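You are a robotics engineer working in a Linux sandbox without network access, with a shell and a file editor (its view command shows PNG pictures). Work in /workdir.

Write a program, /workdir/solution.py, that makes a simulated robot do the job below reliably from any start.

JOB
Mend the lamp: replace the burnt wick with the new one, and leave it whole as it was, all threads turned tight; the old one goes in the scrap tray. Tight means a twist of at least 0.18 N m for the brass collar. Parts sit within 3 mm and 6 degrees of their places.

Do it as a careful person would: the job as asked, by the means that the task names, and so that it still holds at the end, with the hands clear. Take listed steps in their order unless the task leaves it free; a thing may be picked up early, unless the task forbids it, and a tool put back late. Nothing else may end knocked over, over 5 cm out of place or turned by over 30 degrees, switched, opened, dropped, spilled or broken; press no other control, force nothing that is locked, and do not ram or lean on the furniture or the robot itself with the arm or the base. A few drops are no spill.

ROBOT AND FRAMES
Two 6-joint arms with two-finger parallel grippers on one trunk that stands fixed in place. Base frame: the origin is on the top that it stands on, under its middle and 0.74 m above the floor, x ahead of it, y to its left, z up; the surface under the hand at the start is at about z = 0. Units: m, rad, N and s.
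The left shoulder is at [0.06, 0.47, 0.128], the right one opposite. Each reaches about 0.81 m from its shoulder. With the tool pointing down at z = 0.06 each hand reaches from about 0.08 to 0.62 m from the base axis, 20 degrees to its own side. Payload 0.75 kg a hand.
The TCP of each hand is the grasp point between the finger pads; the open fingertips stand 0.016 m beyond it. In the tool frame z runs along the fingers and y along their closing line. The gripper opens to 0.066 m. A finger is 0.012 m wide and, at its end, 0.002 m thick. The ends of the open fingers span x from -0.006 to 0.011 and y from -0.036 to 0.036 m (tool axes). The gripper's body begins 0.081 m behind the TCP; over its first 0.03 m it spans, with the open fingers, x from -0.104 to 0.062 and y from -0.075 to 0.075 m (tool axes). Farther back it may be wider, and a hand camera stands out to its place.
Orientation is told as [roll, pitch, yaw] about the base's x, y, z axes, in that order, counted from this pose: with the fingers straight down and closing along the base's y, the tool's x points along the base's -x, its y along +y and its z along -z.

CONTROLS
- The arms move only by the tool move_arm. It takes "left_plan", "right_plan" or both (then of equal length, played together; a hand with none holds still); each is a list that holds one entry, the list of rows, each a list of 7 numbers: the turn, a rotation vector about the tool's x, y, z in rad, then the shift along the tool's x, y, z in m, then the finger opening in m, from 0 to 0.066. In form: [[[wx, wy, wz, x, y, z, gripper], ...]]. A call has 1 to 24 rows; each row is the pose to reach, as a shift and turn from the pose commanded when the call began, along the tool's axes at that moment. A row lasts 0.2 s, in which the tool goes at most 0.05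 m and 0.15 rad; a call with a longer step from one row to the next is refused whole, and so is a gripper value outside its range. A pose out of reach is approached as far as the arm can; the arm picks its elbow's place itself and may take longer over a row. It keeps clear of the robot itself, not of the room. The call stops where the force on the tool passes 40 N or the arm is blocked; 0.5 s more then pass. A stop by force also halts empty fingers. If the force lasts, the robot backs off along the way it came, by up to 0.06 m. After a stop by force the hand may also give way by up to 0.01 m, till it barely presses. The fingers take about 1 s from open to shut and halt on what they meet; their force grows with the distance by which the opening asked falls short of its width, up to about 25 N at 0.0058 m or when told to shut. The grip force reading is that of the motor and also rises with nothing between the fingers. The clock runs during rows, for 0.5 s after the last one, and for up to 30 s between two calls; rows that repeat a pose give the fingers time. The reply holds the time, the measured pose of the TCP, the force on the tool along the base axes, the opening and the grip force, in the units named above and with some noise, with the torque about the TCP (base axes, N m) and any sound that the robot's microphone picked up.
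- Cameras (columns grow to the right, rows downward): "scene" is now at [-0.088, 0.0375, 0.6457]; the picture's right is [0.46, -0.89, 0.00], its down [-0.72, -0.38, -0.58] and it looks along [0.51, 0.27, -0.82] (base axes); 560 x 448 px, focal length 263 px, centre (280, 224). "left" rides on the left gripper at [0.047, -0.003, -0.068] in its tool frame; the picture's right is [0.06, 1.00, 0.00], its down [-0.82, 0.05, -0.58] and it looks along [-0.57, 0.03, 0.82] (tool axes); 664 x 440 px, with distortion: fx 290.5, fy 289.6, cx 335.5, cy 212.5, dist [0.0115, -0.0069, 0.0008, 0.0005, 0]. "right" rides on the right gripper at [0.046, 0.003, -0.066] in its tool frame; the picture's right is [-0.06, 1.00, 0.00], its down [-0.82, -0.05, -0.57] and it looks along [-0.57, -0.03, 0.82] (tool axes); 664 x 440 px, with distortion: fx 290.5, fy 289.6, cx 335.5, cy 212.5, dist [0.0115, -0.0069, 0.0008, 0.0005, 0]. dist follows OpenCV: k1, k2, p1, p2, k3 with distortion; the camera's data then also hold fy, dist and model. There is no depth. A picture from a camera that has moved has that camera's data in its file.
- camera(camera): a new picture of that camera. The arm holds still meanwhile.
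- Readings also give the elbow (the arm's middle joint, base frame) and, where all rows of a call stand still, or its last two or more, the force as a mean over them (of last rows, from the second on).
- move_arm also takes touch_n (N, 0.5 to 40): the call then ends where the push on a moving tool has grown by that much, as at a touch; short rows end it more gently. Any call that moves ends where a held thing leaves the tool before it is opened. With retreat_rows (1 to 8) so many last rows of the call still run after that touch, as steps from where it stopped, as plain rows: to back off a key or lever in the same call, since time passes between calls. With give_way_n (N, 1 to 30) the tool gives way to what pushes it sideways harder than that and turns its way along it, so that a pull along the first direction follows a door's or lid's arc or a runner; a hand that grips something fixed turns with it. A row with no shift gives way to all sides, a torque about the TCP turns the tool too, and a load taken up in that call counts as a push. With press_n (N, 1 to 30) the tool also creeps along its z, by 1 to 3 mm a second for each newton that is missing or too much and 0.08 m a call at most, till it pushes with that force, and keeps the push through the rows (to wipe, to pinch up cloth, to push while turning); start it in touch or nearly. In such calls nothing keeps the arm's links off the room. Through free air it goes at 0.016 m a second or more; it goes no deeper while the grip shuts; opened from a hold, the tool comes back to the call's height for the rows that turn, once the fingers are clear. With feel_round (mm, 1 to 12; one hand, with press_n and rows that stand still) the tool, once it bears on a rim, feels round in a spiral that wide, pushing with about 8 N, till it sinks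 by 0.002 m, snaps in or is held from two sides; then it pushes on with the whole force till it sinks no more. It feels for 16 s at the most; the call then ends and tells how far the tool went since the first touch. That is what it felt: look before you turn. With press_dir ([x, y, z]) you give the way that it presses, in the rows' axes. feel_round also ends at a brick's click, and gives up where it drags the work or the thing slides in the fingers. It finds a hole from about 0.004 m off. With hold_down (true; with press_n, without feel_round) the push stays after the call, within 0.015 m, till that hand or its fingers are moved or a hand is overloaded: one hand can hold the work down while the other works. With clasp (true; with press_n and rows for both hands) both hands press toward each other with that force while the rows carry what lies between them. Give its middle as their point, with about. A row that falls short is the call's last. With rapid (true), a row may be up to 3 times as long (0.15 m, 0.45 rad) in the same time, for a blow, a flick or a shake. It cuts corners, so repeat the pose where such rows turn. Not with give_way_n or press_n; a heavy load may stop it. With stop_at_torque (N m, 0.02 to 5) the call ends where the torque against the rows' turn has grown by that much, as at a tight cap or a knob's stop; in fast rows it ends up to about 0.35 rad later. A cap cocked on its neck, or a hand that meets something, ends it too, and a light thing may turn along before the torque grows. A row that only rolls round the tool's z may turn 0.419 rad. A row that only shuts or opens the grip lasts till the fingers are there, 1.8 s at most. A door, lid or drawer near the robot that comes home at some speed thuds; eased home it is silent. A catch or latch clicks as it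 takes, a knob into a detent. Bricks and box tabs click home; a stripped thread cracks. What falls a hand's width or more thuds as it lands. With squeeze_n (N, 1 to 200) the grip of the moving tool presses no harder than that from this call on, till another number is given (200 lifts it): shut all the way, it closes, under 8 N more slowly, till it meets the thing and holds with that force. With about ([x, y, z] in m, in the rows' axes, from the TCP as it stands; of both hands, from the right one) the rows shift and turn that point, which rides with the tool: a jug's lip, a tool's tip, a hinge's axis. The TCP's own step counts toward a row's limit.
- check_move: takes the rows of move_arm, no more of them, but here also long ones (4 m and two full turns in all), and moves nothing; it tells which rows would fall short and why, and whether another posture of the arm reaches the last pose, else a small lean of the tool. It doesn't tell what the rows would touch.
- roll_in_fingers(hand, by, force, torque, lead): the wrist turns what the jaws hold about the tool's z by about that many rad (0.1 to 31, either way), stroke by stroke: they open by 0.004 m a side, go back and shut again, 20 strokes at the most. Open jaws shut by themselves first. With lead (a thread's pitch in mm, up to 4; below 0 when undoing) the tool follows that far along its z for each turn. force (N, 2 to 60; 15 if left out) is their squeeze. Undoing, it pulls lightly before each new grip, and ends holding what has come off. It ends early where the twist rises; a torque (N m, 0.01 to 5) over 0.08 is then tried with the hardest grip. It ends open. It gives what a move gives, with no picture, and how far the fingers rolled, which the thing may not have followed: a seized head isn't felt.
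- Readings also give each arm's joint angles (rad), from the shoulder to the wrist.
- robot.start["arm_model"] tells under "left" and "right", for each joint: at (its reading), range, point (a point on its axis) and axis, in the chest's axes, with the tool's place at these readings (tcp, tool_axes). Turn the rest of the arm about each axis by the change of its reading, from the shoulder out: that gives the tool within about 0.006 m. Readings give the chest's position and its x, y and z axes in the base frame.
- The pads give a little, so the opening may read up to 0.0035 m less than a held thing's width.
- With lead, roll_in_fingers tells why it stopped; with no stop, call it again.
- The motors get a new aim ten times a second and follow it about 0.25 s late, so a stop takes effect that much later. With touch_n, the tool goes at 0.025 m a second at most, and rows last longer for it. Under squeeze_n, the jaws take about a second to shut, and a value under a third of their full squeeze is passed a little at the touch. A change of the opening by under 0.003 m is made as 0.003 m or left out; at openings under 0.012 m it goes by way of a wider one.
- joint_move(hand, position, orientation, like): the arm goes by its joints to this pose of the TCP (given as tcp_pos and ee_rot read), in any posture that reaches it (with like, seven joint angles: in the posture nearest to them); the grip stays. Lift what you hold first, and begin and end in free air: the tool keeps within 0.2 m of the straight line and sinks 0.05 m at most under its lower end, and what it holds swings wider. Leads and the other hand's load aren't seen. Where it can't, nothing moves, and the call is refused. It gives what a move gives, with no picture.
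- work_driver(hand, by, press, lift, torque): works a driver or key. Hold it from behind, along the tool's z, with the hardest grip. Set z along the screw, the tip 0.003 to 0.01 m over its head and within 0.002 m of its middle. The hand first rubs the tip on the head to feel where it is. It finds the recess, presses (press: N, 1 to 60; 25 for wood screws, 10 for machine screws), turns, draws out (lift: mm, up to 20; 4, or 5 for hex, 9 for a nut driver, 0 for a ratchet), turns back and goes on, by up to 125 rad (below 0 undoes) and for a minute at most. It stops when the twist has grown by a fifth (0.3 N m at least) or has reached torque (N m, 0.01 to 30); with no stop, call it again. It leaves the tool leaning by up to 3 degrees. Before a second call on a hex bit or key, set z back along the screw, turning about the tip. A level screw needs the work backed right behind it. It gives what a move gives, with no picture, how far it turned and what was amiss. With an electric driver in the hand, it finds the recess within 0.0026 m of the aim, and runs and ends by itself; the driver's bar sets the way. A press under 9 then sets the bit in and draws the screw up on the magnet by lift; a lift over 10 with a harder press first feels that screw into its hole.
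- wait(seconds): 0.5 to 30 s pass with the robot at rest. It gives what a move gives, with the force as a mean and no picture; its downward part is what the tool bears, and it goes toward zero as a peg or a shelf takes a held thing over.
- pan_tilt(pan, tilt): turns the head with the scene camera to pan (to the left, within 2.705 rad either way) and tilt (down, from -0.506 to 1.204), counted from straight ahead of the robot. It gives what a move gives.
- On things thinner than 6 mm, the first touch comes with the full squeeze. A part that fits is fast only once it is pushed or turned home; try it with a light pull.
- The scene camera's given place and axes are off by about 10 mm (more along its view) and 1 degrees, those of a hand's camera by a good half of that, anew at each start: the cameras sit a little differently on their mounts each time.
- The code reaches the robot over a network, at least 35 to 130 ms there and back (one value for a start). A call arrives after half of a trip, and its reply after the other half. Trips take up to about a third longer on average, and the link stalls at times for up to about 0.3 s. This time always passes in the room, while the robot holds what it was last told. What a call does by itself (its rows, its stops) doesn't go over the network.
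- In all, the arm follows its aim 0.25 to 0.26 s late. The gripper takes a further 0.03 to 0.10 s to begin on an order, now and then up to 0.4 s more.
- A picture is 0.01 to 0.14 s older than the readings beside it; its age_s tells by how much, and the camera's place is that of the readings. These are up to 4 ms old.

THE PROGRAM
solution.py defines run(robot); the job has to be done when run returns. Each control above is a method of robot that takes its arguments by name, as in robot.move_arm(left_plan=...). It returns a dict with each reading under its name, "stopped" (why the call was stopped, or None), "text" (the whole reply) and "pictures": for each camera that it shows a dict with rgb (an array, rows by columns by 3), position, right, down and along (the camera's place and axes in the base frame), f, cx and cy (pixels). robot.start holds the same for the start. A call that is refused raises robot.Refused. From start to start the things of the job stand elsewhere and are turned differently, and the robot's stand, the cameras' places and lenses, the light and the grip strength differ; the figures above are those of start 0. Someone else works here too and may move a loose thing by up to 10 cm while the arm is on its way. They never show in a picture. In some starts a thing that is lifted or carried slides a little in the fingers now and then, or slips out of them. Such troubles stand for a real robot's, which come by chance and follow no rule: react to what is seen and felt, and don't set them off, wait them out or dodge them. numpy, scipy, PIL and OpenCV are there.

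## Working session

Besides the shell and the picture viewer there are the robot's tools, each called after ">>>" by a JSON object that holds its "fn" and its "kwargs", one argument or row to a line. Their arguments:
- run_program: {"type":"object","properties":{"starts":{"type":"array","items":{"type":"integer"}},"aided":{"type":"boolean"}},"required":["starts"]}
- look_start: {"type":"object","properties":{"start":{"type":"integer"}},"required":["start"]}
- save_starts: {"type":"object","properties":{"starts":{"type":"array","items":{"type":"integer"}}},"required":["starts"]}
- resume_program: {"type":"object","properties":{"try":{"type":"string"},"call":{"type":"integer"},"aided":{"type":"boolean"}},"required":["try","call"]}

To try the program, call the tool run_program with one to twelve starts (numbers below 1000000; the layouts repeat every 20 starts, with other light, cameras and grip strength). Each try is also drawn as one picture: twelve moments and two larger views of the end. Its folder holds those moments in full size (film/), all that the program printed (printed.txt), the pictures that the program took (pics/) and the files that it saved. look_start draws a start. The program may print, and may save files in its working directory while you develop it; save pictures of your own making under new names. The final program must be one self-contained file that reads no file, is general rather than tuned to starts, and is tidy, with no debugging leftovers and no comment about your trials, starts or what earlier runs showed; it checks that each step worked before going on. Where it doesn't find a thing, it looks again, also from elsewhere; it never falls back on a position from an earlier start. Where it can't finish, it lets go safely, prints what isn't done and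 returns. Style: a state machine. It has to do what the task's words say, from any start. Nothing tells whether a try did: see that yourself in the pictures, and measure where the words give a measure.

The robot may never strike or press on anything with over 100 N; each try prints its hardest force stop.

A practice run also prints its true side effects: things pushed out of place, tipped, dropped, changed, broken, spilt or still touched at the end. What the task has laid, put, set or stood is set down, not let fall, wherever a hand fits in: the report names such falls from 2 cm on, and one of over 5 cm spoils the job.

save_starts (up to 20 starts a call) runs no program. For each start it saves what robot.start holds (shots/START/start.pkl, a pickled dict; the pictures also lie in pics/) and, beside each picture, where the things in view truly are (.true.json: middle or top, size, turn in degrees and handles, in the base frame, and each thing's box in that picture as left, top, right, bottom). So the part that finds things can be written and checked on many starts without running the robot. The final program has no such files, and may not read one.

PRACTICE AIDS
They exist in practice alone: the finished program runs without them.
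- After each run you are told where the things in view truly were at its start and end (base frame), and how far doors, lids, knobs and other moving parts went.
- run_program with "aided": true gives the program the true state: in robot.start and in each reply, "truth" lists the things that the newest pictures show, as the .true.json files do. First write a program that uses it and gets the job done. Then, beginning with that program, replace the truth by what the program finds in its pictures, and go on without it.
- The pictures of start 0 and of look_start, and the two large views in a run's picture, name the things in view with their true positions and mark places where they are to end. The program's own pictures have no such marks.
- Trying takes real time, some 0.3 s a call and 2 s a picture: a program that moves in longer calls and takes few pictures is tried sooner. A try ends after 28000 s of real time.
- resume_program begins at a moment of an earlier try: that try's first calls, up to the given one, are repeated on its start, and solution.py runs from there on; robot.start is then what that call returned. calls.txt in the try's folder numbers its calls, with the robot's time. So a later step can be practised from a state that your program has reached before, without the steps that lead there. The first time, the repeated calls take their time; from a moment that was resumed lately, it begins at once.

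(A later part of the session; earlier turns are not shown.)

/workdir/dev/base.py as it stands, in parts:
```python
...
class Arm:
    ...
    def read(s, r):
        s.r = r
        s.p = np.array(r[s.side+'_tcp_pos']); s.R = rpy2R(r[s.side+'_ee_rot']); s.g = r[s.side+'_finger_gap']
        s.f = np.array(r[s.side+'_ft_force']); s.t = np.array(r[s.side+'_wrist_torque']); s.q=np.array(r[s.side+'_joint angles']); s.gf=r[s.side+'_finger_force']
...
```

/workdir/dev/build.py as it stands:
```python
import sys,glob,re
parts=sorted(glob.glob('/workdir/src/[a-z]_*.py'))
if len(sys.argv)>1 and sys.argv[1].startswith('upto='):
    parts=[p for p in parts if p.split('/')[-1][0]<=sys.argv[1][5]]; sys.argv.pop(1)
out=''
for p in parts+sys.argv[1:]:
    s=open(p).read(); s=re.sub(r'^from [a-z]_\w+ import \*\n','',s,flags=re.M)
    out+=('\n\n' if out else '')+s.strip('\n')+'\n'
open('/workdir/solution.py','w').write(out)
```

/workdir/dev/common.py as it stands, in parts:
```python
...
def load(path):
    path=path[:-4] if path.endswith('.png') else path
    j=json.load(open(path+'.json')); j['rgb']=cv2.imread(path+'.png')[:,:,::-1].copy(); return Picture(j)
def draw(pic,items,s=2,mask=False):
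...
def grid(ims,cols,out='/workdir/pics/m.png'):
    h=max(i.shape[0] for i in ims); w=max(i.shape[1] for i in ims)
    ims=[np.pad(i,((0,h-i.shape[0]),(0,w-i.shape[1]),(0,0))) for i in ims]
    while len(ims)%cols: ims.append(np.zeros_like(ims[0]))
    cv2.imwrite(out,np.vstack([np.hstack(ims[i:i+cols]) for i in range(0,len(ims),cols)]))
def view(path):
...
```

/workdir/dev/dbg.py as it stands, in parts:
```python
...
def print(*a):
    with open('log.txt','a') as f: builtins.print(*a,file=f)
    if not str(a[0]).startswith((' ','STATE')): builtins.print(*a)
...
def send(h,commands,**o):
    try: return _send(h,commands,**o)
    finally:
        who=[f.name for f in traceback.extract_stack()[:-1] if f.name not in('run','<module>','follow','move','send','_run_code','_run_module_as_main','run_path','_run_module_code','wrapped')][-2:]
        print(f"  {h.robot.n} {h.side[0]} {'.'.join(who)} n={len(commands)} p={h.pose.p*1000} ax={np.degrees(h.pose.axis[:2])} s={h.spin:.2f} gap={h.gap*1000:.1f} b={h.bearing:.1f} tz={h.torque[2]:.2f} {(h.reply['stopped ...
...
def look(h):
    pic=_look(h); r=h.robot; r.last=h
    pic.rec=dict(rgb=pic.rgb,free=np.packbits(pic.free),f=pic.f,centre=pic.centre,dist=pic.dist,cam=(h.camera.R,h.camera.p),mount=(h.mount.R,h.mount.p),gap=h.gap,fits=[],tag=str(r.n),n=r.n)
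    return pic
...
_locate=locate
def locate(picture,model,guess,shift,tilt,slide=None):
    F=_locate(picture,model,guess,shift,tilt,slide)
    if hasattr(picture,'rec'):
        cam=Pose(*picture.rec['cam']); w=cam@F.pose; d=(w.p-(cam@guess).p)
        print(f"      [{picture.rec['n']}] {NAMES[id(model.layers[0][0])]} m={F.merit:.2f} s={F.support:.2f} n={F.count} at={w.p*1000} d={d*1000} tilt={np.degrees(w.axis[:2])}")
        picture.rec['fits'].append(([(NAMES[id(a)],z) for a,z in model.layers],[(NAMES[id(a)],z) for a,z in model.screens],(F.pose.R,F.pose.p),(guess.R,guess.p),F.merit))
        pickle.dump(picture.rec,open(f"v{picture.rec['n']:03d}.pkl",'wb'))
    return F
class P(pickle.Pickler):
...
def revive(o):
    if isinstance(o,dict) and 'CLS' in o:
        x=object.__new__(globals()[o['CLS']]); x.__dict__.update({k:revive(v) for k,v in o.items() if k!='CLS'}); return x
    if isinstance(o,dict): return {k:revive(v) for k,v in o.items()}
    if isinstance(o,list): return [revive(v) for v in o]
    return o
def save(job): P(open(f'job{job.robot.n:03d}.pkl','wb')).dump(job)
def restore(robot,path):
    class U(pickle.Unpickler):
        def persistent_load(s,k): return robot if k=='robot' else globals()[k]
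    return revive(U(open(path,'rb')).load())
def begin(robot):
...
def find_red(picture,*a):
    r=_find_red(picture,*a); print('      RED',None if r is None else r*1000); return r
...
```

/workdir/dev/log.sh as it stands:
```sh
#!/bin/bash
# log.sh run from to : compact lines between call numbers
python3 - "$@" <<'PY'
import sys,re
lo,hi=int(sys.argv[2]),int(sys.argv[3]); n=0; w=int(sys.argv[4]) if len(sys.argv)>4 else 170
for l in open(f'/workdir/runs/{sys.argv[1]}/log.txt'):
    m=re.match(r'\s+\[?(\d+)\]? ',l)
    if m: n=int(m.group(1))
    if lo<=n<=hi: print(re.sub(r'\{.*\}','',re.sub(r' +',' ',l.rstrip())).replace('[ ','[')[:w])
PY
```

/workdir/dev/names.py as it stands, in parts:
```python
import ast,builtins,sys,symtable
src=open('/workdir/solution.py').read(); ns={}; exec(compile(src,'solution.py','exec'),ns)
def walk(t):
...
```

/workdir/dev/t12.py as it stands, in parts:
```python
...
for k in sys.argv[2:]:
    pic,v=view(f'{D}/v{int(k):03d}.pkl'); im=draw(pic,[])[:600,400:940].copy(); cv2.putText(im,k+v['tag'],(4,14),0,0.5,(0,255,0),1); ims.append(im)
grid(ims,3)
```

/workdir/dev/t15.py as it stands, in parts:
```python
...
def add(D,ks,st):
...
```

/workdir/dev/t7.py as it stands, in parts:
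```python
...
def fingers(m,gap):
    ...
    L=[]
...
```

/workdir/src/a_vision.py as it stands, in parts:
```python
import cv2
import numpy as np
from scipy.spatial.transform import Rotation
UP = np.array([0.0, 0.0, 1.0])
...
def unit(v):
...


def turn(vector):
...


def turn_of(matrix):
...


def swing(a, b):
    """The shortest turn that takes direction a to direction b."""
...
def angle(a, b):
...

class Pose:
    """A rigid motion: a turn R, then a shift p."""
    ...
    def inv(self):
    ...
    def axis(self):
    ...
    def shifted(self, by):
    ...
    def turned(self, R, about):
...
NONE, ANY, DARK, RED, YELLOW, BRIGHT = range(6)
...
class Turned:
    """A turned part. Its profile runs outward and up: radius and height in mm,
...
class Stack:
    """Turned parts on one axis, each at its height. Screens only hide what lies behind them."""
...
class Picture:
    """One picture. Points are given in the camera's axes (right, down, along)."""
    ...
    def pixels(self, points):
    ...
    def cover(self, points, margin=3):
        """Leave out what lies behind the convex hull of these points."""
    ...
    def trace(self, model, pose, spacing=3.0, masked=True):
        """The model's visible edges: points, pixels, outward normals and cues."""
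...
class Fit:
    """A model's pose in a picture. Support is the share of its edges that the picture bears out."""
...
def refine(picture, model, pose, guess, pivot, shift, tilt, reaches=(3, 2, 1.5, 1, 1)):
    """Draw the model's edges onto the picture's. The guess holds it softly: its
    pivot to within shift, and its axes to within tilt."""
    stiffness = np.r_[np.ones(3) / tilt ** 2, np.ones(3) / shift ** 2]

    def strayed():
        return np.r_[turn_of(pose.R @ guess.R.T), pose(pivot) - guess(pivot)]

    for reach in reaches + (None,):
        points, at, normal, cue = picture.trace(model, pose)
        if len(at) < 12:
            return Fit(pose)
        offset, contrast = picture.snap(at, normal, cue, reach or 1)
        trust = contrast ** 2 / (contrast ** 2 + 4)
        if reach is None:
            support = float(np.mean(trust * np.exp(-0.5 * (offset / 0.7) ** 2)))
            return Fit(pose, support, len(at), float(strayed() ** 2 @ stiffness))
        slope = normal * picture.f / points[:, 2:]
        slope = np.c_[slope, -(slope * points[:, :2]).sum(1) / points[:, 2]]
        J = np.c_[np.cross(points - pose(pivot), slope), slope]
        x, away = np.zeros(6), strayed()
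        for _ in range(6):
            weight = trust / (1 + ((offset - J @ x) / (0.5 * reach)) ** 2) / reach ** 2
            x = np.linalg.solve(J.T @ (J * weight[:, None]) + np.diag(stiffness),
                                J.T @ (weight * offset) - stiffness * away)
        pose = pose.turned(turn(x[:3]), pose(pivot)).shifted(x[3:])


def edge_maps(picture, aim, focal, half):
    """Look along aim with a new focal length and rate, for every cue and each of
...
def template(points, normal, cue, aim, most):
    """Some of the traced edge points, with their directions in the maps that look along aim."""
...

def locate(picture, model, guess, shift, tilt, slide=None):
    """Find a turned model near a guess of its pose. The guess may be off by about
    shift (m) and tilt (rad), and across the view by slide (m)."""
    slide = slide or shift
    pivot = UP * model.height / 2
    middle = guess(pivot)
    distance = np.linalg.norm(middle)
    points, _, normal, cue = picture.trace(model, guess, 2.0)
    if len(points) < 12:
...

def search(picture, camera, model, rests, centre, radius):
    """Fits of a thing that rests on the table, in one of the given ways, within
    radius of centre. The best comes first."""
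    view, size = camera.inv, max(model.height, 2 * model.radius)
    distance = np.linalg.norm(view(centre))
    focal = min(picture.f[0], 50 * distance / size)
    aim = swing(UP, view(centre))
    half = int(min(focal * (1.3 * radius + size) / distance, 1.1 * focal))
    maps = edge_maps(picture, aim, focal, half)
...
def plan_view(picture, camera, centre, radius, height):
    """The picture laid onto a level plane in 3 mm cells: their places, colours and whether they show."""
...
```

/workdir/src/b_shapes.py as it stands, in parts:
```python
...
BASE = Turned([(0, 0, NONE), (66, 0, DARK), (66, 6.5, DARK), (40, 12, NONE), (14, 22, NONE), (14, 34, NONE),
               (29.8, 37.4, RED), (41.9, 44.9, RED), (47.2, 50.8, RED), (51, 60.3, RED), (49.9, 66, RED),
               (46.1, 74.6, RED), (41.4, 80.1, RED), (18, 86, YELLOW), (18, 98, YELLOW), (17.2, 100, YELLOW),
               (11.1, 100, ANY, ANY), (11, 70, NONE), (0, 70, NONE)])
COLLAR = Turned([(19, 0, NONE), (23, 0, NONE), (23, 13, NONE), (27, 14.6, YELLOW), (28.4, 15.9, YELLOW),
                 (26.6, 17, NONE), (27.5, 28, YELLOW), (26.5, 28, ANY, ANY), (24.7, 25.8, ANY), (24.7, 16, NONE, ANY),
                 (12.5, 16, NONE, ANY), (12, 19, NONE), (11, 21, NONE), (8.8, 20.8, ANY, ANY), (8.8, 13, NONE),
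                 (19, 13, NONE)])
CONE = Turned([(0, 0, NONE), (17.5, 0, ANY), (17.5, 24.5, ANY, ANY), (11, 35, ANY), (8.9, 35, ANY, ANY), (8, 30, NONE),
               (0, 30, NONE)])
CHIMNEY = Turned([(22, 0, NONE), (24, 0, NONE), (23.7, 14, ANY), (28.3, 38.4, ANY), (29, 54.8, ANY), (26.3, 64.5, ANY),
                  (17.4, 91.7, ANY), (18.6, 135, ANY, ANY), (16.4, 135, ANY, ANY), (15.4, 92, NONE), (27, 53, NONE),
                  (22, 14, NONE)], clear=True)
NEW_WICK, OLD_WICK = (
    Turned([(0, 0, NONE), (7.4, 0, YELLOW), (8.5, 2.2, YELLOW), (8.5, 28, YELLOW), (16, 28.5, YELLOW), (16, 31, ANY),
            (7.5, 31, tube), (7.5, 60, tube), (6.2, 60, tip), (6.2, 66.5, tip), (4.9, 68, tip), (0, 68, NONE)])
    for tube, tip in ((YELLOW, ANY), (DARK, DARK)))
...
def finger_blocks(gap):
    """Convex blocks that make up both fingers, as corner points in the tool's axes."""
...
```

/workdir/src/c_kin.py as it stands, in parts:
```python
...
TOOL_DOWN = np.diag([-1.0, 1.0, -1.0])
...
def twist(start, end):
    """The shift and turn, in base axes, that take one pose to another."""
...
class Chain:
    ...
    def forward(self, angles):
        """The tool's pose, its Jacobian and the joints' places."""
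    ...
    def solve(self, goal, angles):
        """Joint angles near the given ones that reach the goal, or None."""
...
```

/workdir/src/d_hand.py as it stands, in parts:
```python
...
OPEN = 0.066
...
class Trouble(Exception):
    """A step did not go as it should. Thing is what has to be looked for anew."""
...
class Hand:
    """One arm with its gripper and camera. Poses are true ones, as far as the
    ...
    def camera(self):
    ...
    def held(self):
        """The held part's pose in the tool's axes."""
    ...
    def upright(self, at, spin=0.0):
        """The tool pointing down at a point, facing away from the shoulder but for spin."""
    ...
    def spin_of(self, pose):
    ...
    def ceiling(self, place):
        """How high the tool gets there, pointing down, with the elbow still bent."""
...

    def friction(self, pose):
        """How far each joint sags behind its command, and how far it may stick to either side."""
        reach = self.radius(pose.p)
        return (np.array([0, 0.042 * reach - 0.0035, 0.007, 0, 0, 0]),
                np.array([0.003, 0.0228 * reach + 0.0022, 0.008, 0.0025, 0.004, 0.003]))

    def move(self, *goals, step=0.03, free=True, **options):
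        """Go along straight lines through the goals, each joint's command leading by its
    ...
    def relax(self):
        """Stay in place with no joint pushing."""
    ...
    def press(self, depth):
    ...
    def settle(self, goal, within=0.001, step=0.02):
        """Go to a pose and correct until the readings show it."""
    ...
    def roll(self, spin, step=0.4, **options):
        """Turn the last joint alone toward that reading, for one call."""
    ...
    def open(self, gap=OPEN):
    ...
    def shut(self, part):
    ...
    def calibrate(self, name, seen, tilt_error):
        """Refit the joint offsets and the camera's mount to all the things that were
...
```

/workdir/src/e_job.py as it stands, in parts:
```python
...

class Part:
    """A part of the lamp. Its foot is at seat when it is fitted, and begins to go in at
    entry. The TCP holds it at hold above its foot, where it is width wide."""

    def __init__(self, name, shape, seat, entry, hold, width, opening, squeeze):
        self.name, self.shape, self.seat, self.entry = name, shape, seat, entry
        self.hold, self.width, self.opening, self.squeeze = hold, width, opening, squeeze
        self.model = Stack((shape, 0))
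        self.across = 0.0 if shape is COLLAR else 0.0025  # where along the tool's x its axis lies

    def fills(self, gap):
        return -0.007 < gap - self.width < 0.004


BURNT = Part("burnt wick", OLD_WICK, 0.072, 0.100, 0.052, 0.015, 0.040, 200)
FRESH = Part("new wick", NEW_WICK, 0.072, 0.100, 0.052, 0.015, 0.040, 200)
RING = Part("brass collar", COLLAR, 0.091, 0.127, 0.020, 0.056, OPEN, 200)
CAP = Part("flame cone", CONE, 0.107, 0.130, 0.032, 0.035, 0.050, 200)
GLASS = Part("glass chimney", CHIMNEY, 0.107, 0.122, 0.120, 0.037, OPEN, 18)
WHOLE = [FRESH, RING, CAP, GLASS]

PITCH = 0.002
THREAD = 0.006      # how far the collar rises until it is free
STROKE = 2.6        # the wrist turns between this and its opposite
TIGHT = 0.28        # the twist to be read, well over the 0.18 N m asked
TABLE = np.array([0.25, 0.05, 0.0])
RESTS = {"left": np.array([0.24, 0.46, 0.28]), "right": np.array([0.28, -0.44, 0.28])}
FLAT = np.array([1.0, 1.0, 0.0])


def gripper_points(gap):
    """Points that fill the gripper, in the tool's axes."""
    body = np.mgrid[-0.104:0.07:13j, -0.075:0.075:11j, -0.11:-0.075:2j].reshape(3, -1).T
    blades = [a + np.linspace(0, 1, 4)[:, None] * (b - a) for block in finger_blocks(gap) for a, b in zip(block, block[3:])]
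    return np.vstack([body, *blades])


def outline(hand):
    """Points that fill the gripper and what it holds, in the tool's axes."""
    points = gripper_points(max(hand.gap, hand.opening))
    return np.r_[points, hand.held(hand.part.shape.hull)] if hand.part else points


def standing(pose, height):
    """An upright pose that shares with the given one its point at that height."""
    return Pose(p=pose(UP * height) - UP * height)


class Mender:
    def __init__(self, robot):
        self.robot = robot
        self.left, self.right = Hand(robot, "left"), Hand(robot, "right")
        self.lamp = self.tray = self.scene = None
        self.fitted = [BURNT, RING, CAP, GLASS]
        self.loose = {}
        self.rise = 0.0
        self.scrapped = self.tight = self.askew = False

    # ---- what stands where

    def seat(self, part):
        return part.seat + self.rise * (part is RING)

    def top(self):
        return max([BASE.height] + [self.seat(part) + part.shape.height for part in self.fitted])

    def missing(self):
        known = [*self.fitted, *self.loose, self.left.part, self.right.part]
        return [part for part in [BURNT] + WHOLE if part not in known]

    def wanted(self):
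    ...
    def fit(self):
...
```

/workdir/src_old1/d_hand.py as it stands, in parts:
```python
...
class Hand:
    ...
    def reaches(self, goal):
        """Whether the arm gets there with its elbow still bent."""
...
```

```bash
cd /workdir; dev/log.sh 017_start5 219 232 230;  dev/log.sh 017_start5 318 325 230; grep CONE runs/017_start5/log.txt | sed -n '5,14p' | cut -c1-200
```

```text
 [219] COLLAR m=0.59 s=0.59 n=681 at=[119.4 141.6 0.3] d=[-0.5 0.6 -0.4] tilt=[0.5 -0.6]
 220 l shut.relax n=1 p=[120.4 141.2 20.1] ax=[0.1 0.5] s=0.00 gap=65.9 b=-3.6 tz=0.03
 221 l grasp.shut n=1 p=[121.5 141.3 20.4] ax=[0.1 0.4] s=-0.01 gap=53.7 b=-3.2 tz=-0.04  | COL(119, 142) z0 y-158 t0
 222 l pick_up n=4 p=[121.8 142.6 43.6] ax=[0.1 0.6] s=-0.01 gap=53.7 b=-9.4 tz=0.00 | COL(120, 143) z8 y-158 t0
STATE fit call 222
 223 l fit.travel n=7 p=[122.0 144.0 173.2] ax=[0.3 0.6] s=-0.01 gap=53.7 b=-8.8 tz=0.00 | COL(120, 144) z137 y-157 t0
 224 l fit.travel n=24 p=[270.5 107.4 177.9] ax=[-0.6 -0.4] s=2.30 gap=53.7 b=2.1 tz=0.03 | NEW(296, 100) z72 y14 t5 | COL(268, 103) z138 y-5 t2
 225 l fit.travel n=3 p=[285.0 98.7 178.9] ax=[-0.8 -0.5] s=2.59 gap=53.7 b=-0.2 tz=-0.02 | NEW(310, 99) z72 y16 t5 | COL(282, 94) z139 y13 t2 | BASE(309, 99) z0 y-87 t0
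 226 l fit.travel n=1 p=[296.8 104.0 178.5] ax=[-0.1 -0.7] s=2.60 gap=53.7 b=-0.7 tz=-0.01 | NEW(323, 103) z72 y14 t5 | COL(295, 99) z139 y14 t2 | BASE(321, 102) z0 y-86 t0
 TRUE NEW(324, 104) z72 y14 t5 | COL(296, 100) z139 y15 t2 | BASE(323, 103) z0 y-86 t0
 [227] kept s=0.11 at=[296.9 102.8 157.8] d=[-0.0 -0.7 -0.5] tilt=[0.1 0.7]
 [227] COLLAR m=0.32 s=0.52 n=555 at=[296.6 102.7 140.5] d=[-0.3 -0.8 -17.9] tilt=[-0.5 2.9]
 [227] BASE m=0.70 s=0.76 n=110 at=[323.7 107.3 0.8] d=[28.3 2.4 0.5] tilt=[-0.1 -0.3]
 228 l line_up.settle n=2 p=[335.4 118.2 182.6] ax=[-0.1 3.2] s=2.60 gap=53.7 b=-1.9 tz=0.01 | NEW(339, 105) z72 y13 t0 | COL(334, 113) z143 y18 t2 | BASE(339, 105) z0 y-86 t0
 229 l line_up.settle n=1 p=[318.4 104.1 184.8] ax=[-1.1 2.1] s=2.60 gap=53.7 b=-7.9 tz=0.01 | COL(317, 99) z145 y17 t1
 230 l line_up.settle n=1 p=[324.5 108.5 183.5] ax=[-0.6 2.4] s=2.60 gap=53.7 b=-3.0 tz=0.01 | COL(323, 103) z144 y17 t1
 231 l line_up.settle n=1 p=[322.3 108.0 183.8] ax=[-0.9 2.4] s=2.60 gap=53.7 b=-9.5 tz=0.01 | COL(321, 103) z144 y17 t1
 [232] kept s=0.57 at=[321.6 108.6 145.8] d=[-0.0 -0.0 0.0] tilt=[0.4 0.0]
 [232] COLLAR m=0.57 s=0.57 n=556 at=[321.6 108.6 145.8] d=[-0.1 -0.1 0.1] tilt=[0.5 0.1]
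 [232] BASE m=0.74 s=0.77 n=105 at=[340.2 110.6 1.4] d=[17.9 2.3 0.8] tilt=[-0.4 -0.5]
 [318] BASE m=0.70 s=0.70 n=117 at=[339.7 108.7 0.1] d=[-0.1 -0.9 -0.2] tilt=[0.1 0.1]
 [318] COLLAR m=0.56 s=0.56 n=612 at=[339.6 107.9 91.1] d=[-0.2 -0.9 -0.9] tilt=[0.3 -0.6]
 319 l tighten.roll n=2 p=[340.5 107.5 106.6] ax=[0.6 -1.3] s=-0.05 gap=65.9 b=-2.2 tz=0.00
 320 l tighten n=5 p=[341.1 106.9 163.4] ax=[1.2 -2.0] s=-0.02 gap=65.9 b=-8.1 tz=0.03
STATE pick_up call 320
 321 l reach_for.travel n=1 p=[340.9 107.0 171.8] ax=[1.2 -2.0] s=-0.02 gap=65.9 b=-6.3 tz=0.00
 322 l reach_for.travel n=9 p=[140.6 242.7 171.8] ax=[0.3 -0.4] s=-0.00 gap=65.9 b=-2.0 tz=0.00
 323 l reach_for.travel n=5 p=[140.6 243.2 82.8] ax=[-0.0 0.2] s=-0.00 gap=65.9 b=-0.4 tz=-0.03 | CONE(106, 276) z0 y-96 t0
 TRUE CONE(97, 285) z0 y-94 t0
 [324] CONE m=0.01 s=0.01 n=146 at=[140.7 244.2 -0.8] d=[0.4 -0.1 -0.2] tilt=[0.0 0.0]
 [324] CONE m=0.22 s=0.22 n=41 at=[101.9 283.1 1.2] d=[-0.4 -1.4 1.2] tilt=[0.3 -0.0]
 [324] CONE m=0.00 s=0.00 n=0 at=[84.4 182.7 -0.6] d=[-2.0 1.1 -0.6] tilt=[0.1 -0.0]
TROUBLE 324 the flame cone is not where it was
  36 l lift_off.draw_out n=7 p=[298.4 105.4 186.5] ax=[-0.2  0.5] s=-0.00 gap=34.0 b=-8.3 tz=0.02   | CONE(295, 100) z153 y-90 t0
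  37 l stand.travel n=8 p=[139.6 244.7 188.9] ax=[ 0.3 -0.2] s=0.02 gap=34.0 b=-1.3 tz=0.00   | CONE(136, 241) z156 y-103 t0
  38 l stand.travel n=7 p=[144.0 249.0  67.6] ax=[0.1 0.1] s=-0.02 gap=34.0 b=-1.2 tz=0.00   | CONE(141, 246) z35 y-103 t0
      [39] CONE m=0.65 s=0.65 n=209 at=[143.3 252.0  34.3] d=[ 0.2  0.5 -0.3] tilt=[ 0.5 -0.9]
  40 l park.stand n=4 p=[140.7 245.8  42.4] ax=[ 0.7 -0.3] s=0.02 gap=34.0 b=-1.6 tz=0.02   | CONE(138, 242) z10 y-102 t1
  41 l stand.lower n=1 p=[140.0 246.1  39.1] ax=[ 0.6 -0.8] s=0.01 gap=34.0 b=-1.8 tz=0.00   | CONE(137, 243) z7 y-102 t1
  42 l stand.lower n=1 p=[140.4 245.7  36.0] ax=[ 0.5 -0.7] s=0.01 gap=34.0 b=-0.4 tz=0.01   | CONE(138, 243) z3 y-102 t1
  43 l stand.lower n=1 p=[140.5 245.5  34.8] ax=[ 0.5 -0.5] s=0.01 gap=34.0 b=-0.6 tz=0.00   | CONE(138, 242) z2 y-102 t1
  44 l stand.lower n=1 p=[140.3 245.8  32.7] ax=[ 0.5 -0.7] s=0.01 gap=34.0 b=-1.8 tz=-0.05   | CONE(138, 243) z0 y-102 t1
  45 l stand.lower n=1 p=[140.4 245.6  32.4] ax=[ 0.5 -0.7] s=0.01 gap=34.0 b=4.2 tz=0.00   | CONE(138, 243) z0 y-102 t0
```

```bash
cd /workdir/dev; cat > t28.py <<'E'
from common import *
from e_job import *
# montage of views with fits drawn, cropped round the fitted thing
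D=sys.argv[1]; ims=[]
for k in sys.argv[2:]:
    pic,v=view(f'{D}/v{int(k):03d}.pkl'); pic.slot=(v['mount'],v['gap'])
    L,S,pose,guess,m=[f for f in v['fits'] if f[0][0][0]!='BASE' or len(v['fits'])==1][0]
    model=Stack(*[(globals()[a],z) for a,z in L],screens=[(globals()[a],z) for a,z in S])
    P=Pose(*pose); pic.free[:]=1
    c=pic.pixels(P(UP*model.height/2)); s=3
    for items in ([],[(model,P)]):
        im=np.pad(draw(pic,items,s),((300,300),(300,300),(0,0))); x,y=np.int32(c*s)+300
        im=im[y-200:y+200,x-160:x+160].copy(); cv2.putText(im,f'{k} {m:.2f}',(4,14),0,0.5,(0,255,0),1); ims.append(im)
grid(ims,4)
E
python3 t28.py ../runs/017_start3 209 190 219 247
```

```text
(no output)
```

View /workdir/pics/m.png

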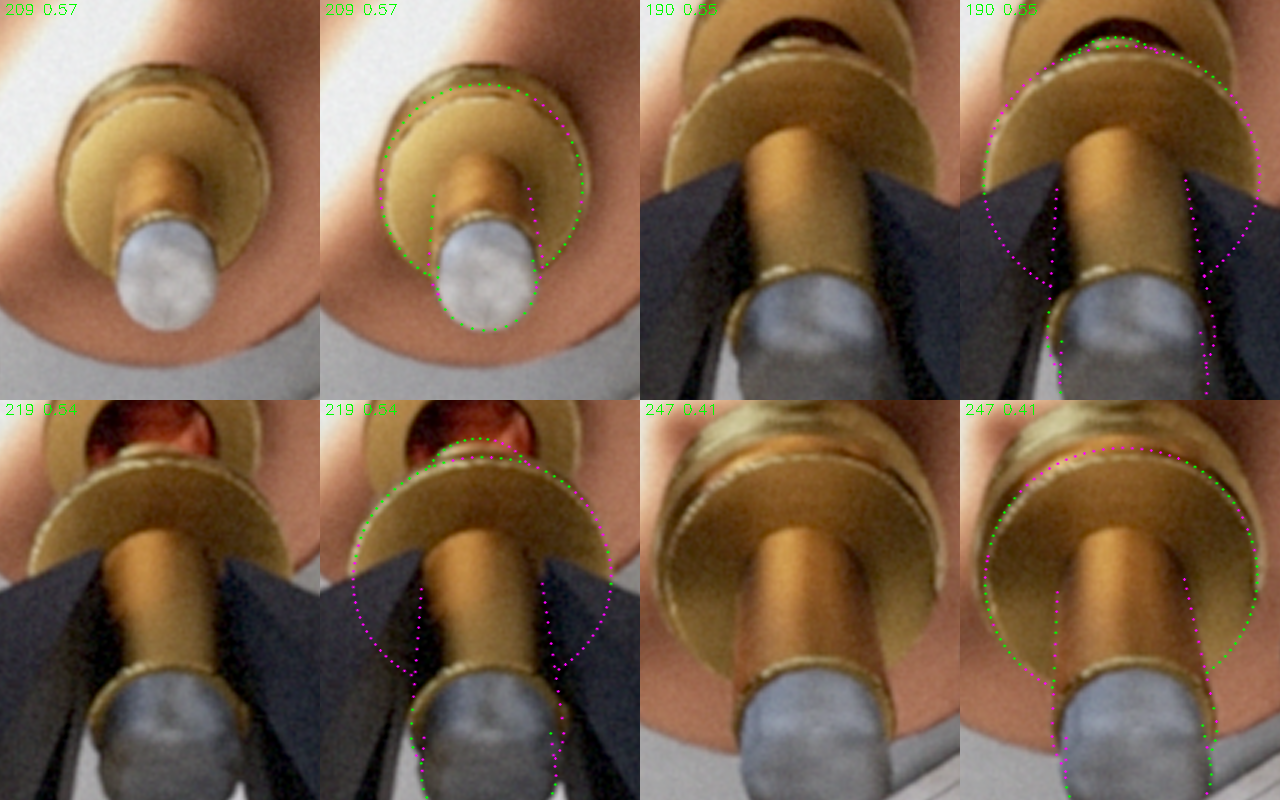

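```bash
cd /workdir/dev; cat > t29.py <<'E'
from common import *
from e_job import *
st=pickle.load(open('/workdir/shots/0/start.pkl','rb'))
class R: start=st
h=Hand(R,'left'); print(h.chain.limits.T); T,J,pts=h.chain.forward(h.angles); print(pts,T.p)
for r in (0.25,0.35,0.45,0.53):
  at=h.chain.shoulder*FLAT+[r*0.6,-r*0.8,0.03]
  for lean in (0,-35,45,65):
    out=[]
    for spin in np.radians([0,45,90,135,175]):
        q=h.angles
        for k in np.linspace(0,1,20):
            q=h.chain.solve(h.upright(at,spin*k),q) if q is not None else None
        for k in np.linspace(0,1,20):
            P=h.upright(at,spin)@Pose(turn([0,-np.radians(lean)*k,0]))
            q=h.chain.solve(P,q) if q is not None else None
        out.append('       --        ' if q is None else '%5.2f %5.2f %5.2f'%tuple(q[3:]))
    print(r,'%4d'%lean,'xz=%5.2f'%P.R[2,0],' | '.join(out))
E
python3 t29.py
```

```text
[[-3.054 -1.815  0.035 -3.054 -1.833 -3.054]
 [ 3.054  1.222  3.107  3.054  2.199  3.054]]
[[0.06  0.47  0.08 ]
 [0.06  0.47  0.128]
 [0.062 0.468 0.434]
 [0.207 0.364 0.524]
 [0.279 0.312 0.569]
 [0.278 0.313 0.464]] [0.277 0.314 0.37 ]
0.25    0 xz= 0.00 -0.00  0.83 -0.00 |  0.00  0.83  0.78 |  0.00  0.83  1.57 |  0.00  0.83  2.36 |  0.00  0.83  3.05
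0.25  -35 xz= 0.57 -0.00  1.44 -0.00 |  0.31  1.34  0.39 |  0.63  1.08  0.73 |  1.01  0.69  1.09 |  1.00  0.11  2.01
0.25   45 xz=-0.71 -0.00 -0.26 -0.00 | -1.25  0.82  2.41 | -0.72  1.20  2.56 | -0.35  1.48  2.80 |        --        
0.25   65 xz=-0.91 -0.00 -1.29 -0.00 | -1.46  1.15  2.93 | -0.83  1.44  2.76 | -0.42  1.75  2.86 |        --        
0.35    0 xz= 0.00 -0.00  0.92 -0.00 |  0.00  0.92  0.78 |  0.00  0.92  1.57 |  0.00  0.92  2.36 |  0.00  0.92  3.05
0.35  -35 xz= 0.57 -0.00  1.63 -0.00 |  0.33  1.49  0.48 |  0.65  1.14  0.88 |  1.00  0.65  1.26 |  0.90  0.09  2.13
0.35   45 xz=-0.71 -0.00 -0.25 -0.00 | -1.31  0.74  2.25 | -0.76  1.25  2.38 | -0.39  1.65  2.69 |        --        
0.35   65 xz=-0.91 -0.00 -0.96 -0.00 | -1.65  1.07  2.74 | -0.94  1.49  2.56 | -0.51  1.95  2.70 |        --        
0.45    0 xz= 0.00 -0.00  1.08 -0.00 |  0.00  1.08  0.78 |  0.00  1.08  1.57 |  0.00  1.08  2.36 |  0.00  1.08  3.05
0.45  -35 xz= 0.57 -0.00  1.94 -0.00 |  0.35  1.73  0.60 |  0.63  1.26  1.05 |  0.87  0.68  1.49 |  0.37  0.18  2.68
0.45   45 xz=-0.71 -0.00 -0.12 -0.00 | -1.21  0.72  2.00 | -0.76  1.35  2.19 | -0.44  1.91  2.53 |        --        
0.45   65 xz=-0.91 -0.00 -0.74 -0.00 | -1.67  0.99  2.52 | -1.00  1.57  2.33 |        --         |        --        
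0.53    0 xz= 0.00 -0.00  1.28 -0.00 |  0.00  1.28  0.78 |  0.00  1.28  1.57 |  0.00  1.28  2.36 |  0.00  1.28  3.05
0.53  -35 xz= 0.57        --         |        --         |  0.60  1.42  1.21 |  0.74  0.77  1.69 |  0.21  0.31  2.85
0.53   45 xz=-0.71  0.00  0.02 -0.00 | -1.07  0.75  1.77 | -0.75  1.49  2.00 |        --         |        --        
0.53   65 xz=-0.91 -0.00 -0.57 -0.00 | -1.61  0.94  2.32 | -1.04  1.67  2.09 |        --         |        --        
```

```bash
cd /workdir; cp -r src src_old2; python3 - <<'E'
s=open('src/a_vision.py').read()
s=s.replace('''    """Draw the model's edges onto the picture's. The guess holds it softly: its
    pivot to within shift, and its axes to within tilt."""
    stiffness = np.r_[np.ones(3) / tilt ** 2, np.ones(3) / shift ** 2]
''','''    """Draw the model's edges onto the picture's. The guess holds it softly: its pivot to
    within shift and its turn to within tilt, each one number or one for each of its axes."""
    axes = np.kron(np.eye(2), guess.R)
    stiffness = axes / np.r_[np.ones(3) * tilt, np.ones(3) * shift] ** 2 @ axes.T
''')
s=s.replace("float(strayed() ** 2 @ stiffness))","float(strayed() @ stiffness @ strayed()))")
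s=s.replace('''            x = np.linalg.solve(J.T @ (J * weight[:, None]) + np.diag(stiffness),
                                J.T @ (weight * offset) - stiffness * away)''','''            x = np.linalg.solve(J.T @ (J * weight[:, None]) + stiffness, J.T @ (weight * offset) - stiffness @ away)''')
a=s.index('def locate('); b=s.index('def search(')
s=s[:a]+'''def locate(picture, model, guess, shift, tilt):
    """Find a turned model near a guess of its pose. Along and about its own axes, the
    guess may be off by about shift (m) and tilt (rad)."""
    shift, tilt, pivot = np.ones(3) * shift, np.ones(3) * tilt, UP * model.height / 2
    middle = guess(pivot)
    distance = np.linalg.norm(middle)
    points, _, normal, cue = picture.trace(model, guess, 2.0)
    if len(points) < 12:
        return Fit(guess)
    aim = swing(UP, middle)
    spreads = np.linalg.norm(aim.T @ guess.R * shift, axis=1)
    flat = points @ aim
    span = np.abs(flat[:, :2] / flat[:, 2:]).max()
    focal = min(picture.f[0] * 0.8, 45 / span)
    window = int(np.clip(2.5 * spreads[:2].max() / distance * focal, 3, 60))
    half = int(1.5 * span * focal) + window + 6
    maps = np.lib.stride_tricks.sliding_window_view(edge_maps(picture, aim, focal, half), (2 * window + 1,) * 2, (2, 3))
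    points, heading, cue = template(points, normal, cue, aim, 140)
    arms = points - middle

    def steps(extent, per_pixel):
        count = min(int(extent / per_pixel / 1.5 + 0.5), 6)
        return np.linspace(-extent, extent, 2 * count + 1) if count else [0.0]

    lever = np.percentile(np.abs(arms @ aim[:, 2]), 90) + 1e-3
    u = np.arange(-window, window + 1) / focal
    rays = np.stack(np.broadcast_arrays(u[None, :], u[:, None], 1.0), -1) @ aim.T
    trials = []
    for depth in steps(2.5 * spreads[2], distance / focal / span):
        penalty = (((rays * (distance + depth) - middle) @ guess.R / np.maximum(shift, 0.0015)) ** 2).sum(2)
        for a, b in product(*(steps(2 * extent, distance / focal / lever) for extent in tilt[:2])):
            lean = turn(guess.R @ [a, b, 0])
            seen = arms @ lean.T @ aim + UP * (distance + depth)
            at = np.round(seen[:, :2] / np.maximum(seen[:, 2:], 0.01) * focal).astype(int)
            at = np.clip(at + half - window, 0, 2 * (half - window))
            score = maps[cue, heading, at[:, 1], at[:, 0]].mean(0)
            score -= 0.004 * (penalty + (a / tilt[0]) ** 2 + (b / tilt[1]) ** 2)
            best = np.unravel_index(score.argmax(), score.shape)
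            trials.append((score[best], lean, depth, rays[best]))
    trials.sort(key=lambda trial: -trial[0])
    starts, fits = [], []
    for _, lean, depth, ray in trials[:60]:
        pose = guess.turned(lean, middle).shifted(aim[:, 2] * depth).turned(swing(middle, ray), np.zeros(3))
        marks = picture.pixels(pose(np.array([[0, 0, 0], [0, 0, model.height], [model.radius, 0, pivot[2]]])))
        if len(starts) < 4 and all(np.abs(marks - other).max() > 3 for other in starts):
            starts.append(marks)
            fits.append(refine(picture, model, pose, guess, pivot, shift, tilt))
    fits.append(refine(picture, model, guess, guess, pivot, shift, tilt))
    best = max(fits, key=lambda fit: fit.merit).pose
    for lean in 0.03 * np.array([[1, 0, 0], [-1, 0, 0], [0, 1, 0], [0, -1, 0]]):
        pose = best.turned(turn(best.R @ lean), best(pivot))
        fits.append(refine(picture, model, pose, guess, pivot, shift, tilt, (2, 1.5, 1, 1)))
    return max(fits, key=lambda fit: fit.merit)


'''+s[b:]
s=s.replace("import cv2\nimport numpy","from itertools import product\n\nimport cv2\nimport numpy")
open('src/a_vision.py','w').write(s)
E
cd dev; cat > t30.py <<'E'
# wick fits over all stored views: compare model variants
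from common import *
from e_job import *
import re
def wick(tube,tip,v):
    P=[(0, 0, NONE), (7.4, 0, YELLOW), (8.5, 2.2, YELLOW), (8.5, 28, YELLOW), (16, 28.5, YELLOW), (16, 31, ANY),
            (7.5, 31, tube), (7.5, 60, tube), (6.2, 60, tip), (6.2, 66.5, tip), (4.9, 68, tip), (0, 68, NONE)]
    if v>=1: P[7]=(7.5,60,ANY,ANY)
    if v>=2: P[5]=(16,31,ANY,ANY)
    if v>=3: P[6]=(7.5,31,ANY); P[4]=(16,28.5,ANY)
    return Turned(P)
name=sys.argv[1]; V=[wick(*((YELLOW,ANY) if name=='NEW_WICK' else (DARK,DARK)),v) for v in range(4)]
rows=[]
for f in sorted(glob.glob('../runs/017_start[03469]/v*.pkl')):
    v=pickle.load(open(f,'rb'))
    fits=[x for x in v['fits'] if x[0][0][0]==name]
    if not fits: continue
    pic,v=view(f); pic.slot=(v['mount'],v['gap']); cam=Pose(*v['cam'])
    L,S,pose,guess,m=fits[0]; out=[]
    for W in V:
        model=Stack((W,0),screens=[(globals()[a],z) for a,z in S])
        F=locate(pic,model,Pose(*guess),0.003,0.03); d=((cam@F.pose).p-(cam@Pose(*guess)).p)*1000
        out.append((F.support,d[2],np.degrees(angle(F.pose.axis,Pose(*guess).axis))))
    kind='lamp' if S else 'held' if v['gap']<0.02 else 'loose'
    rows.append((kind,out)); 
    if kind=='lamp' and name=='NEW_WICK': print(f[-15:],kind,np.round(out,2).tolist())
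for kind in ('lamp','held','loose'):
    a=np.array([o for k,o in rows if k==kind]); print(kind,len(a),'support',a[:,:,0].mean(0),a[:,:,0].min(0),'dz rms',np.sqrt((a[:,:,1]**2).mean(0)),'tilt',a[:,:,2].mean(0))
E
python3 t30.py NEW_WICK & python3 t30.py OLD_WICK > /tmp/o.txt; wait; cat /tmp/o.txt
```

```text
start0/v175.pkl lamp [[0.66, -0.36, 1.01], [0.67, -0.62, 0.88], [0.65, 0.41, 0.94], [0.73, 0.48, 0.92]]
start3/v209.pkl lamp [[0.59, 3.71, 1.03], [0.57, 3.51, 1.1], [0.54, 4.01, 1.18], [0.59, 0.48, 0.3]]
start3/v211.pkl lamp [[0.52, 3.11, 1.21], [0.49, 2.51, 1.54], [0.48, -1.08, 0.76], [0.55, -1.39, 0.75]]
start3/v214.pkl lamp [[0.44, 1.85, 0.87], [0.46, 1.78, 0.94], [0.44, 0.69, 0.34], [0.55, 1.83, 1.02]]
start3/v240.pkl lamp [[0.55, 4.35, 0.96], [0.5, -1.73, 0.47], [0.49, -0.29, 0.4], [0.58, -0.42, 0.46]]
start3/v242.pkl lamp [[0.49, 3.92, 1.22], [0.51, -2.67, 0.51], [0.51, -0.24, 0.64], [0.6, -0.72, 0.63]]
start3/v245.pkl lamp [[0.46, -0.36, 1.38], [0.46, -0.28, 1.31], [0.48, 0.26, 1.53], [0.6, 0.02, 1.4]]
start3/v247.pkl lamp [[0.42, -0.43, 1.3], [0.46, 1.56, 1.23], [0.46, 1.33, 1.14], [0.57, 0.07, 1.39]]
start4/v224.pkl lamp [[0.62, -0.09, 0.76], [0.59, -0.31, 0.67], [0.56, 0.27, 0.71], [0.62, 0.41, 0.69]]
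start6/v223.pkl lamp [[0.62, -0.15, 0.7], [0.62, 0.2, 0.89], [0.58, 0.51, 0.82], [0.64, 1.0, 0.76]]
start9/v180.pkl lamp [[0.66, 0.27, 1.13], [0.63, -0.06, 0.8], [0.57, 0.3, 0.65], [0.65, 0.34, 0.67]]
lamp 11 support [0.548 0.542 0.524 0.608] [0.42  0.455 0.435 0.548] dz rms [2.368 1.781 1.359 0.838] tilt [1.053 0.939 0.827 0.817]
held 23 support [0.595 0.594 0.616 0.659] [0.481 0.494 0.532 0.607] dz rms [1.097 1.474 0.904 0.973] tilt [1.045 1.251 0.993 0.932]
loose 32 support [0.607 0.584 0.582 0.619] [0.185 0.108 0.107 0.136] dz rms [1.797 1.692 1.661 1.782] tilt [1.131 1.005 0.991 1.017]
lamp 14 support [0.654 0.609 0.602 0.657] [0.57  0.533 0.542 0.562] dz rms [1.173 1.157 0.527 0.762] tilt [1.116 1.058 1.039 1.09 ]
held 10 support [0.694 0.595 0.641 0.646] [0.649 0.556 0.589 0.573] dz rms [0.901 0.839 0.897 1.023] tilt [1.024 1.211 1.176 1.072]
loose 5 support [0.825 0.757 0.735 0.762] [0.794 0.736 0.719 0.742] dz rms [2.141 2.115 1.391 1.349] tilt [0.39  0.41  0.361 0.361]
```

```bash
cd /workdir; python3 - <<'E'
s=open('src/b_shapes.py').read()
s=s.replace('''(8.5, 28, YELLOW), (16, 28.5, YELLOW), (16, 31, ANY),
            (7.5, 31, tube), (7.5, 60, tube), (6.2, 60, tip), (6.2, 66.5, tip), (4.9, 68, tip), (0, 68, NONE)])
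    for tube, tip in ((YELLOW, ANY), (DARK, DARK)))''','''(8.5, 28, YELLOW), (16, 28.5, ANY), (16, 31, ANY, ANY),
            (7.5, 31, cue), (7.5, 60, cue, ANY), (6.2, 60, cue), (6.2, 66.5, cue), (4.9, 68, cue), (0, 68, NONE)])
    for cue in (ANY, DARK))''')
open('src/b_shapes.py','w').write(s)

s=open('src/d_hand.py').read()
s=s.replace('''    def friction(self, pose):''','''    def reaches(self, place, spin, lean):
        """Whether the wrist can lean that far there, well within its stops and never straight."""
        angles = self.chain.solve(self.upright(place), np.r_[self.angles[:3], 0, 1, 0])
        for k in np.linspace(0.2, 2, 10):
            if angles is not None:
                pose = self.upright(place, spin * min(k, 1)) @ Pose(turn([0, lean * max(k - 1, 0), 0]))
                angles = self.chain.solve(pose, angles)
            if angles is None or angles[4] < 0.35 or np.abs(angles[:, None] - self.chain.limits).min() < 0.12:
                return False
        return True

    def friction(self, pose):''')
open('src/d_hand.py','w').write(s)

s=open('src/e_job.py').read()
a=s.index('class Part:'); b=s.index('PITCH = ')
s=s[:a]+'''class Part:
    """A part of the lamp. Its foot is at seat when it is fitted, and begins to go in at entry.
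    Where it is width wide, it is held from above at hold over its foot, or from the side at
    flank. Fallen, it lies at one of the tilts; let go within slack of upright, it stands."""

    def __init__(self, name, shape, seat, entry, hold, flank, width, opening, squeeze, tilts, slack):
        self.name, self.shape, self.seat, self.entry = name, shape, seat, entry
        self.hold, self.flank, self.width, self.opening, self.squeeze = hold, flank, width, opening, squeeze
        self.tilts, self.slack = np.radians(tilts), np.radians(slack)
        self.model = Stack((shape, 0))
        self.across = 0.0 if shape is COLLAR else 0.0025  # where along the tool's x its axis lies

    def fills(self, gap):
        return -0.007 < gap - self.width < 0.004

    def bottom(self, pose):
        return pose(self.shape.hull)[:, 2].min()

    def middle(self, pose):
        return pose(UP * self.shape.height / 2)

    def rests(self):
        """The poses in which it can rest on the table, with its middle over the origin."""
        poses = [Pose(turn(UP * yaw) @ turn([0, tilt, 0])) for tilt in (0, *self.tilts)
                 for yaw in np.arange(20 if 0 < tilt < 3 else 1) * np.pi / 10]
        return [pose.shifted(-self.middle(pose) * FLAT - UP * self.bottom(pose)) for pose in poses]


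BURNT = Part("burnt wick", OLD_WICK, 0.072, 0.100, 0.052, 0.049, 0.015, 0.040, 200, [74, 106], 0)
FRESH = Part("new wick", NEW_WICK, 0.072, 0.100, 0.052, 0.049, 0.015, 0.040, 200, [74, 106], 0)
RING = Part("brass collar", COLLAR, 0.091, 0.127, 0.020, 0.021, 0.056, OPEN, 200, [71, 94, 180], 25)
CAP = Part("flame cone", CONE, 0.107, 0.130, 0.032, 0.014, 0.035, 0.050, 200, [90, 122, 180], 20)
GLASS = Part("glass chimney", CHIMNEY, 0.107, 0.122, 0.110, 0.112, 0.037, OPEN, 18, [97], 0)
WHOLE = [FRESH, RING, CAP, GLASS]

'''+s[b:]
s=s.replace('''TABLE = np.array''','''SLIDE = 0.028       # how far a part may slide down in the fingers
TRAY_FLOOR = 0.004
TABLE = np.array''')
a=s.index('def gripper_points'); 
s=s[:a]+'''def gripper_points(gap):
    """Points that fill the gripper, its camera and the wrist, in the tool's axes."""
    boxes = [np.mgrid[-0.104:0.07:13j, -0.075:0.075:11j, -0.11:-0.08:2j],
             np.mgrid[0.03:0.068:3j, -0.025:0.025:3j, -0.08:-0.055:2j],
             np.mgrid[-0.05:0.05:4j, -0.05:0.05:4j, -0.23:-0.14:3j]]
    blades = [np.linspace(a, b, 4) for block in finger_blocks(gap) for a, b in zip(block, block[3:])]
    return np.vstack([box.reshape(3, -1).T for box in boxes] + blades)


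def outline(hand):
    """Points that fill the gripper and what it holds, in the tool's axes."""
    points = gripper_points(max(hand.gap, hand.opening))
    return np.r_[points, hand.held(hand.part.shape.hull)] if hand.part else points


def standing(pose, height):
    """An upright pose that shares with the given one its point at that height."""
    return Pose(p=pose(UP * height) - UP * height)


def erect(pose):
    return pose.axis[2] > 0.95


def apart(a, b):
    return np.linalg.norm((a - b)[:2])


def best_fit(fits):
    return max(fits, key=lambda fit: fit.merit)


class Mender:
    """The job as a state machine: each state is a method that gives the next one."""

    def __init__(self, robot):
        self.robot = robot
        self.left, self.right = self.hands = Hand(robot, "left"), Hand(robot, "right")
        self.lamp = self.tray = self.scene = None
        self.fitted = [BURNT, RING, CAP, GLASS]  # the parts in the lamp, from the bottom up
        self.rise = 0.0                          # how far the top one sits over its seat
        self.loose = {}                          # the poses of the parts on the table or in the tray
        self.last = {}                           # where each missing part was last known to be
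        self.tight = self.askew = self.regrip = False
        self.troubles, self.lost = [], set()

    # ---- what stands where

    def seat(self, part):
        return part.seat + self.rise * (part in self.fitted[-1:])

    def top(self):
        return max([BASE.height] + [self.seat(part) + part.shape.height for part in self.fitted])

    def missing(self):
        known = [*self.fitted, *self.loose, self.left.part, self.right.part]
        return [part for part in [BURNT] + WHOLE if part not in known]

    def scrapped(self):
        return BURNT in self.loose and apart(BURNT.middle(self.loose[BURNT]), self.tray) < 0.035

    def wanted(self):
        """The part that is to be taken from the table next."""
        for part, pose in self.loose.items():
            if not (self.scrapped() if part is BURNT else erect(pose)):
                return part
        return None if BURNT in self.fitted or self.fitted == WHOLE else WHOLE[len(self.fitted)]

    def obstacles(self, but=None):
        """Upright cylinders: place, radius and height."""
        things = [(np.zeros(3), 0.06, 0.05), (self.tray, 0.09, 0.025)]
        things += [(self.lamp, 0.066, 0.015), (self.lamp, 0.051, 0.1)]
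        things += [(self.lamp, part.shape.radius, self.seat(part) + part.shape.height) for part in self.fitted]
        for part, pose in self.loose.items():
            if part is not but:
                top = pose(part.shape.hull)[:, 2].max()
                things += [(pose(UP * z), part.shape.radius, top) for z in np.linspace(0, part.shape.height, 4)]
        return [thing for thing in things if thing[0] is not None]

    def clearance(self, points, but=None, edge=0.385):
        """How near the points come to the things, the head's mast or the leaflet's side of the table."""
        least = min((edge + 0.5 * points[:, 2] - points[:, 0]).min(), np.hypot(*points.T[:2]).min() - 0.03)
        for place, radius, top in self.obstacles(but):
            least = min(least, np.maximum(np.hypot(*(points - place).T[:2]) - radius, points[:, 2] - top).min())
        return least

    def floor(self, pose, points, margin):
        """The least height of the TCP at which the points pass over all within margin of them."""
        points = pose(points) - UP * pose.p[2]
        height = max([0.034] + [part.shape.height for part in self.missing()]) - points[:, 2].min()
        for place, radius, top in self.obstacles():
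            near = np.hypot(*(points - place).T[:2]) < radius + margin
            height = max(height, top - points[near, 2].min(initial=1))
        return height + 0.015

    def route(self, hand, goal):
        """Poses from over the hand to over the goal, above all that stands between."""
        here, points = hand.pose, outline(hand)
        first, last = hand.spin_of(here), hand.spin_of(goal)
        leans = [turn_of(hand.upright(pose.p, spin).R.T @ pose.R) for pose, spin in ((here, first), (goal, last))]
        count = int(max(apart(here.p, goal.p) / 0.028, (abs(last - first) + 0.3) / 0.11)) + 2
        places, spins = np.linspace(here.p, goal.p, count), np.linspace(first, last, count)
        way = [hand.upright(here.p, first) @ Pose(turn(lean)) for lean in np.linspace(leans[0], np.zeros(3), 3)]
        way += [hand.upright(place, spin) for place, spin in zip(places, spins)]
        way += [hand.upright(goal.p, last) @ Pose(turn(lean)) for lean in np.linspace(np.zeros(3), leans[1], 3)]
        if max(np.linalg.norm(leans, axis=1)) < 0.15 or abs(last - first) < 0.3:
            way = [hand.upright(place, spin) @ Pose(turn(lean))
                   for place, spin, lean in zip(places, spins, np.linspace(*leans, count))]
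        cruise = max(self.floor(pose, points, 0.04) for pose in way) + SLIDE * bool(hand.part)
        heights = [max(self.floor(pose, points, 0.025), min(max(cruise, pose.p[2]), hand.ceiling(pose.p)))
                   for pose in way]
        return [pose.shifted(UP * (height - pose.p[2])) for pose, height in zip(way, heights)]

    def grasp_pose(self, hand, part, pose, spin, lean=0.0):
        """Where the tool takes a part: from above if that stands, else across its axis."""
        if erect(pose):
            return hand.upright(pose(UP * part.hold), spin) @ Pose(p=[-part.across, 0, 0])
        tool = hand.upright(pose(UP * part.flank), spin)
        if pose.axis[2] > -0.95:
            square = np.cross(UP, pose.axis)
            tool = tool.turned(swing(tool.R[:, 1], square * np.sign(square @ tool.R[:, 1])), tool.p)
        tool = tool @ Pose(turn([0, lean, 0])) @ Pose(p=[-0.002, 0, -0.007])
        short = part.bottom(pose) + 0.003 - tool(finger_blocks(OPEN)[0])[:, 2].min()
        return tool @ Pose(p=-UP * max(short, 0) / np.cos(lean))

    def best_grasp(self, hand, part, pose):
        """The spin and lean that leave most room round a part on the table. A fallen part
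        is best taken from the side of its top, so that it can be stood up."""
        choices, points = [], gripper_points(part.opening)
        edge = max(0.385, pose(part.shape.hull)[:, 0].max())
        for spin, lean in product(np.linspace(-2.8, 2.8, 15), [0] if erect(pose) else np.linspace(-0.4, 0.6, 6)):
            tool = self.grasp_pose(hand, part, pose, spin, lean)
            merit = min(self.clearance(tool(points), part, edge), 0.025) - 0.004 * abs(spin)
            if not erect(pose):
                merit -= 0.05 * (abs(lean) if part is BURNT else abs(np.arctan2(*-tool.inv(pose.axis + tool.p)[::2]) - 0.6))
            if tool(points)[:, 2].min() > part.bottom(pose) + 0.002:
                choices.append((merit, hand.spin_of(tool), lean))
        for _, spin, lean in sorted(choices, reverse=True):
            if erect(pose) or hand.reaches(pose(UP * part.flank) + UP * 0.03, spin, lean):
                return spin, lean
        raise Trouble(f"the {part.name} lies out of reach")

    def placing(self, hand, place, spin=0.0, tilt=0.0):
        """The tool's pose that rests the held part at a place, at that tilt from upright."""
        R = hand.upright(place, spin).R
        R = swing(R @ hand.held.axis, UP) @ R @ turn([0, -tilt * np.sign(hand.held.axis[0]), 0])
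        rest = Pose(R) @ hand.held
        return Pose(R, place - hand.part.middle(rest) * FLAT - UP * hand.part.bottom(rest))

    def best_placing(self, hand, places):
        """Place, spin and tilt at which to set the held part down: upright if the hand
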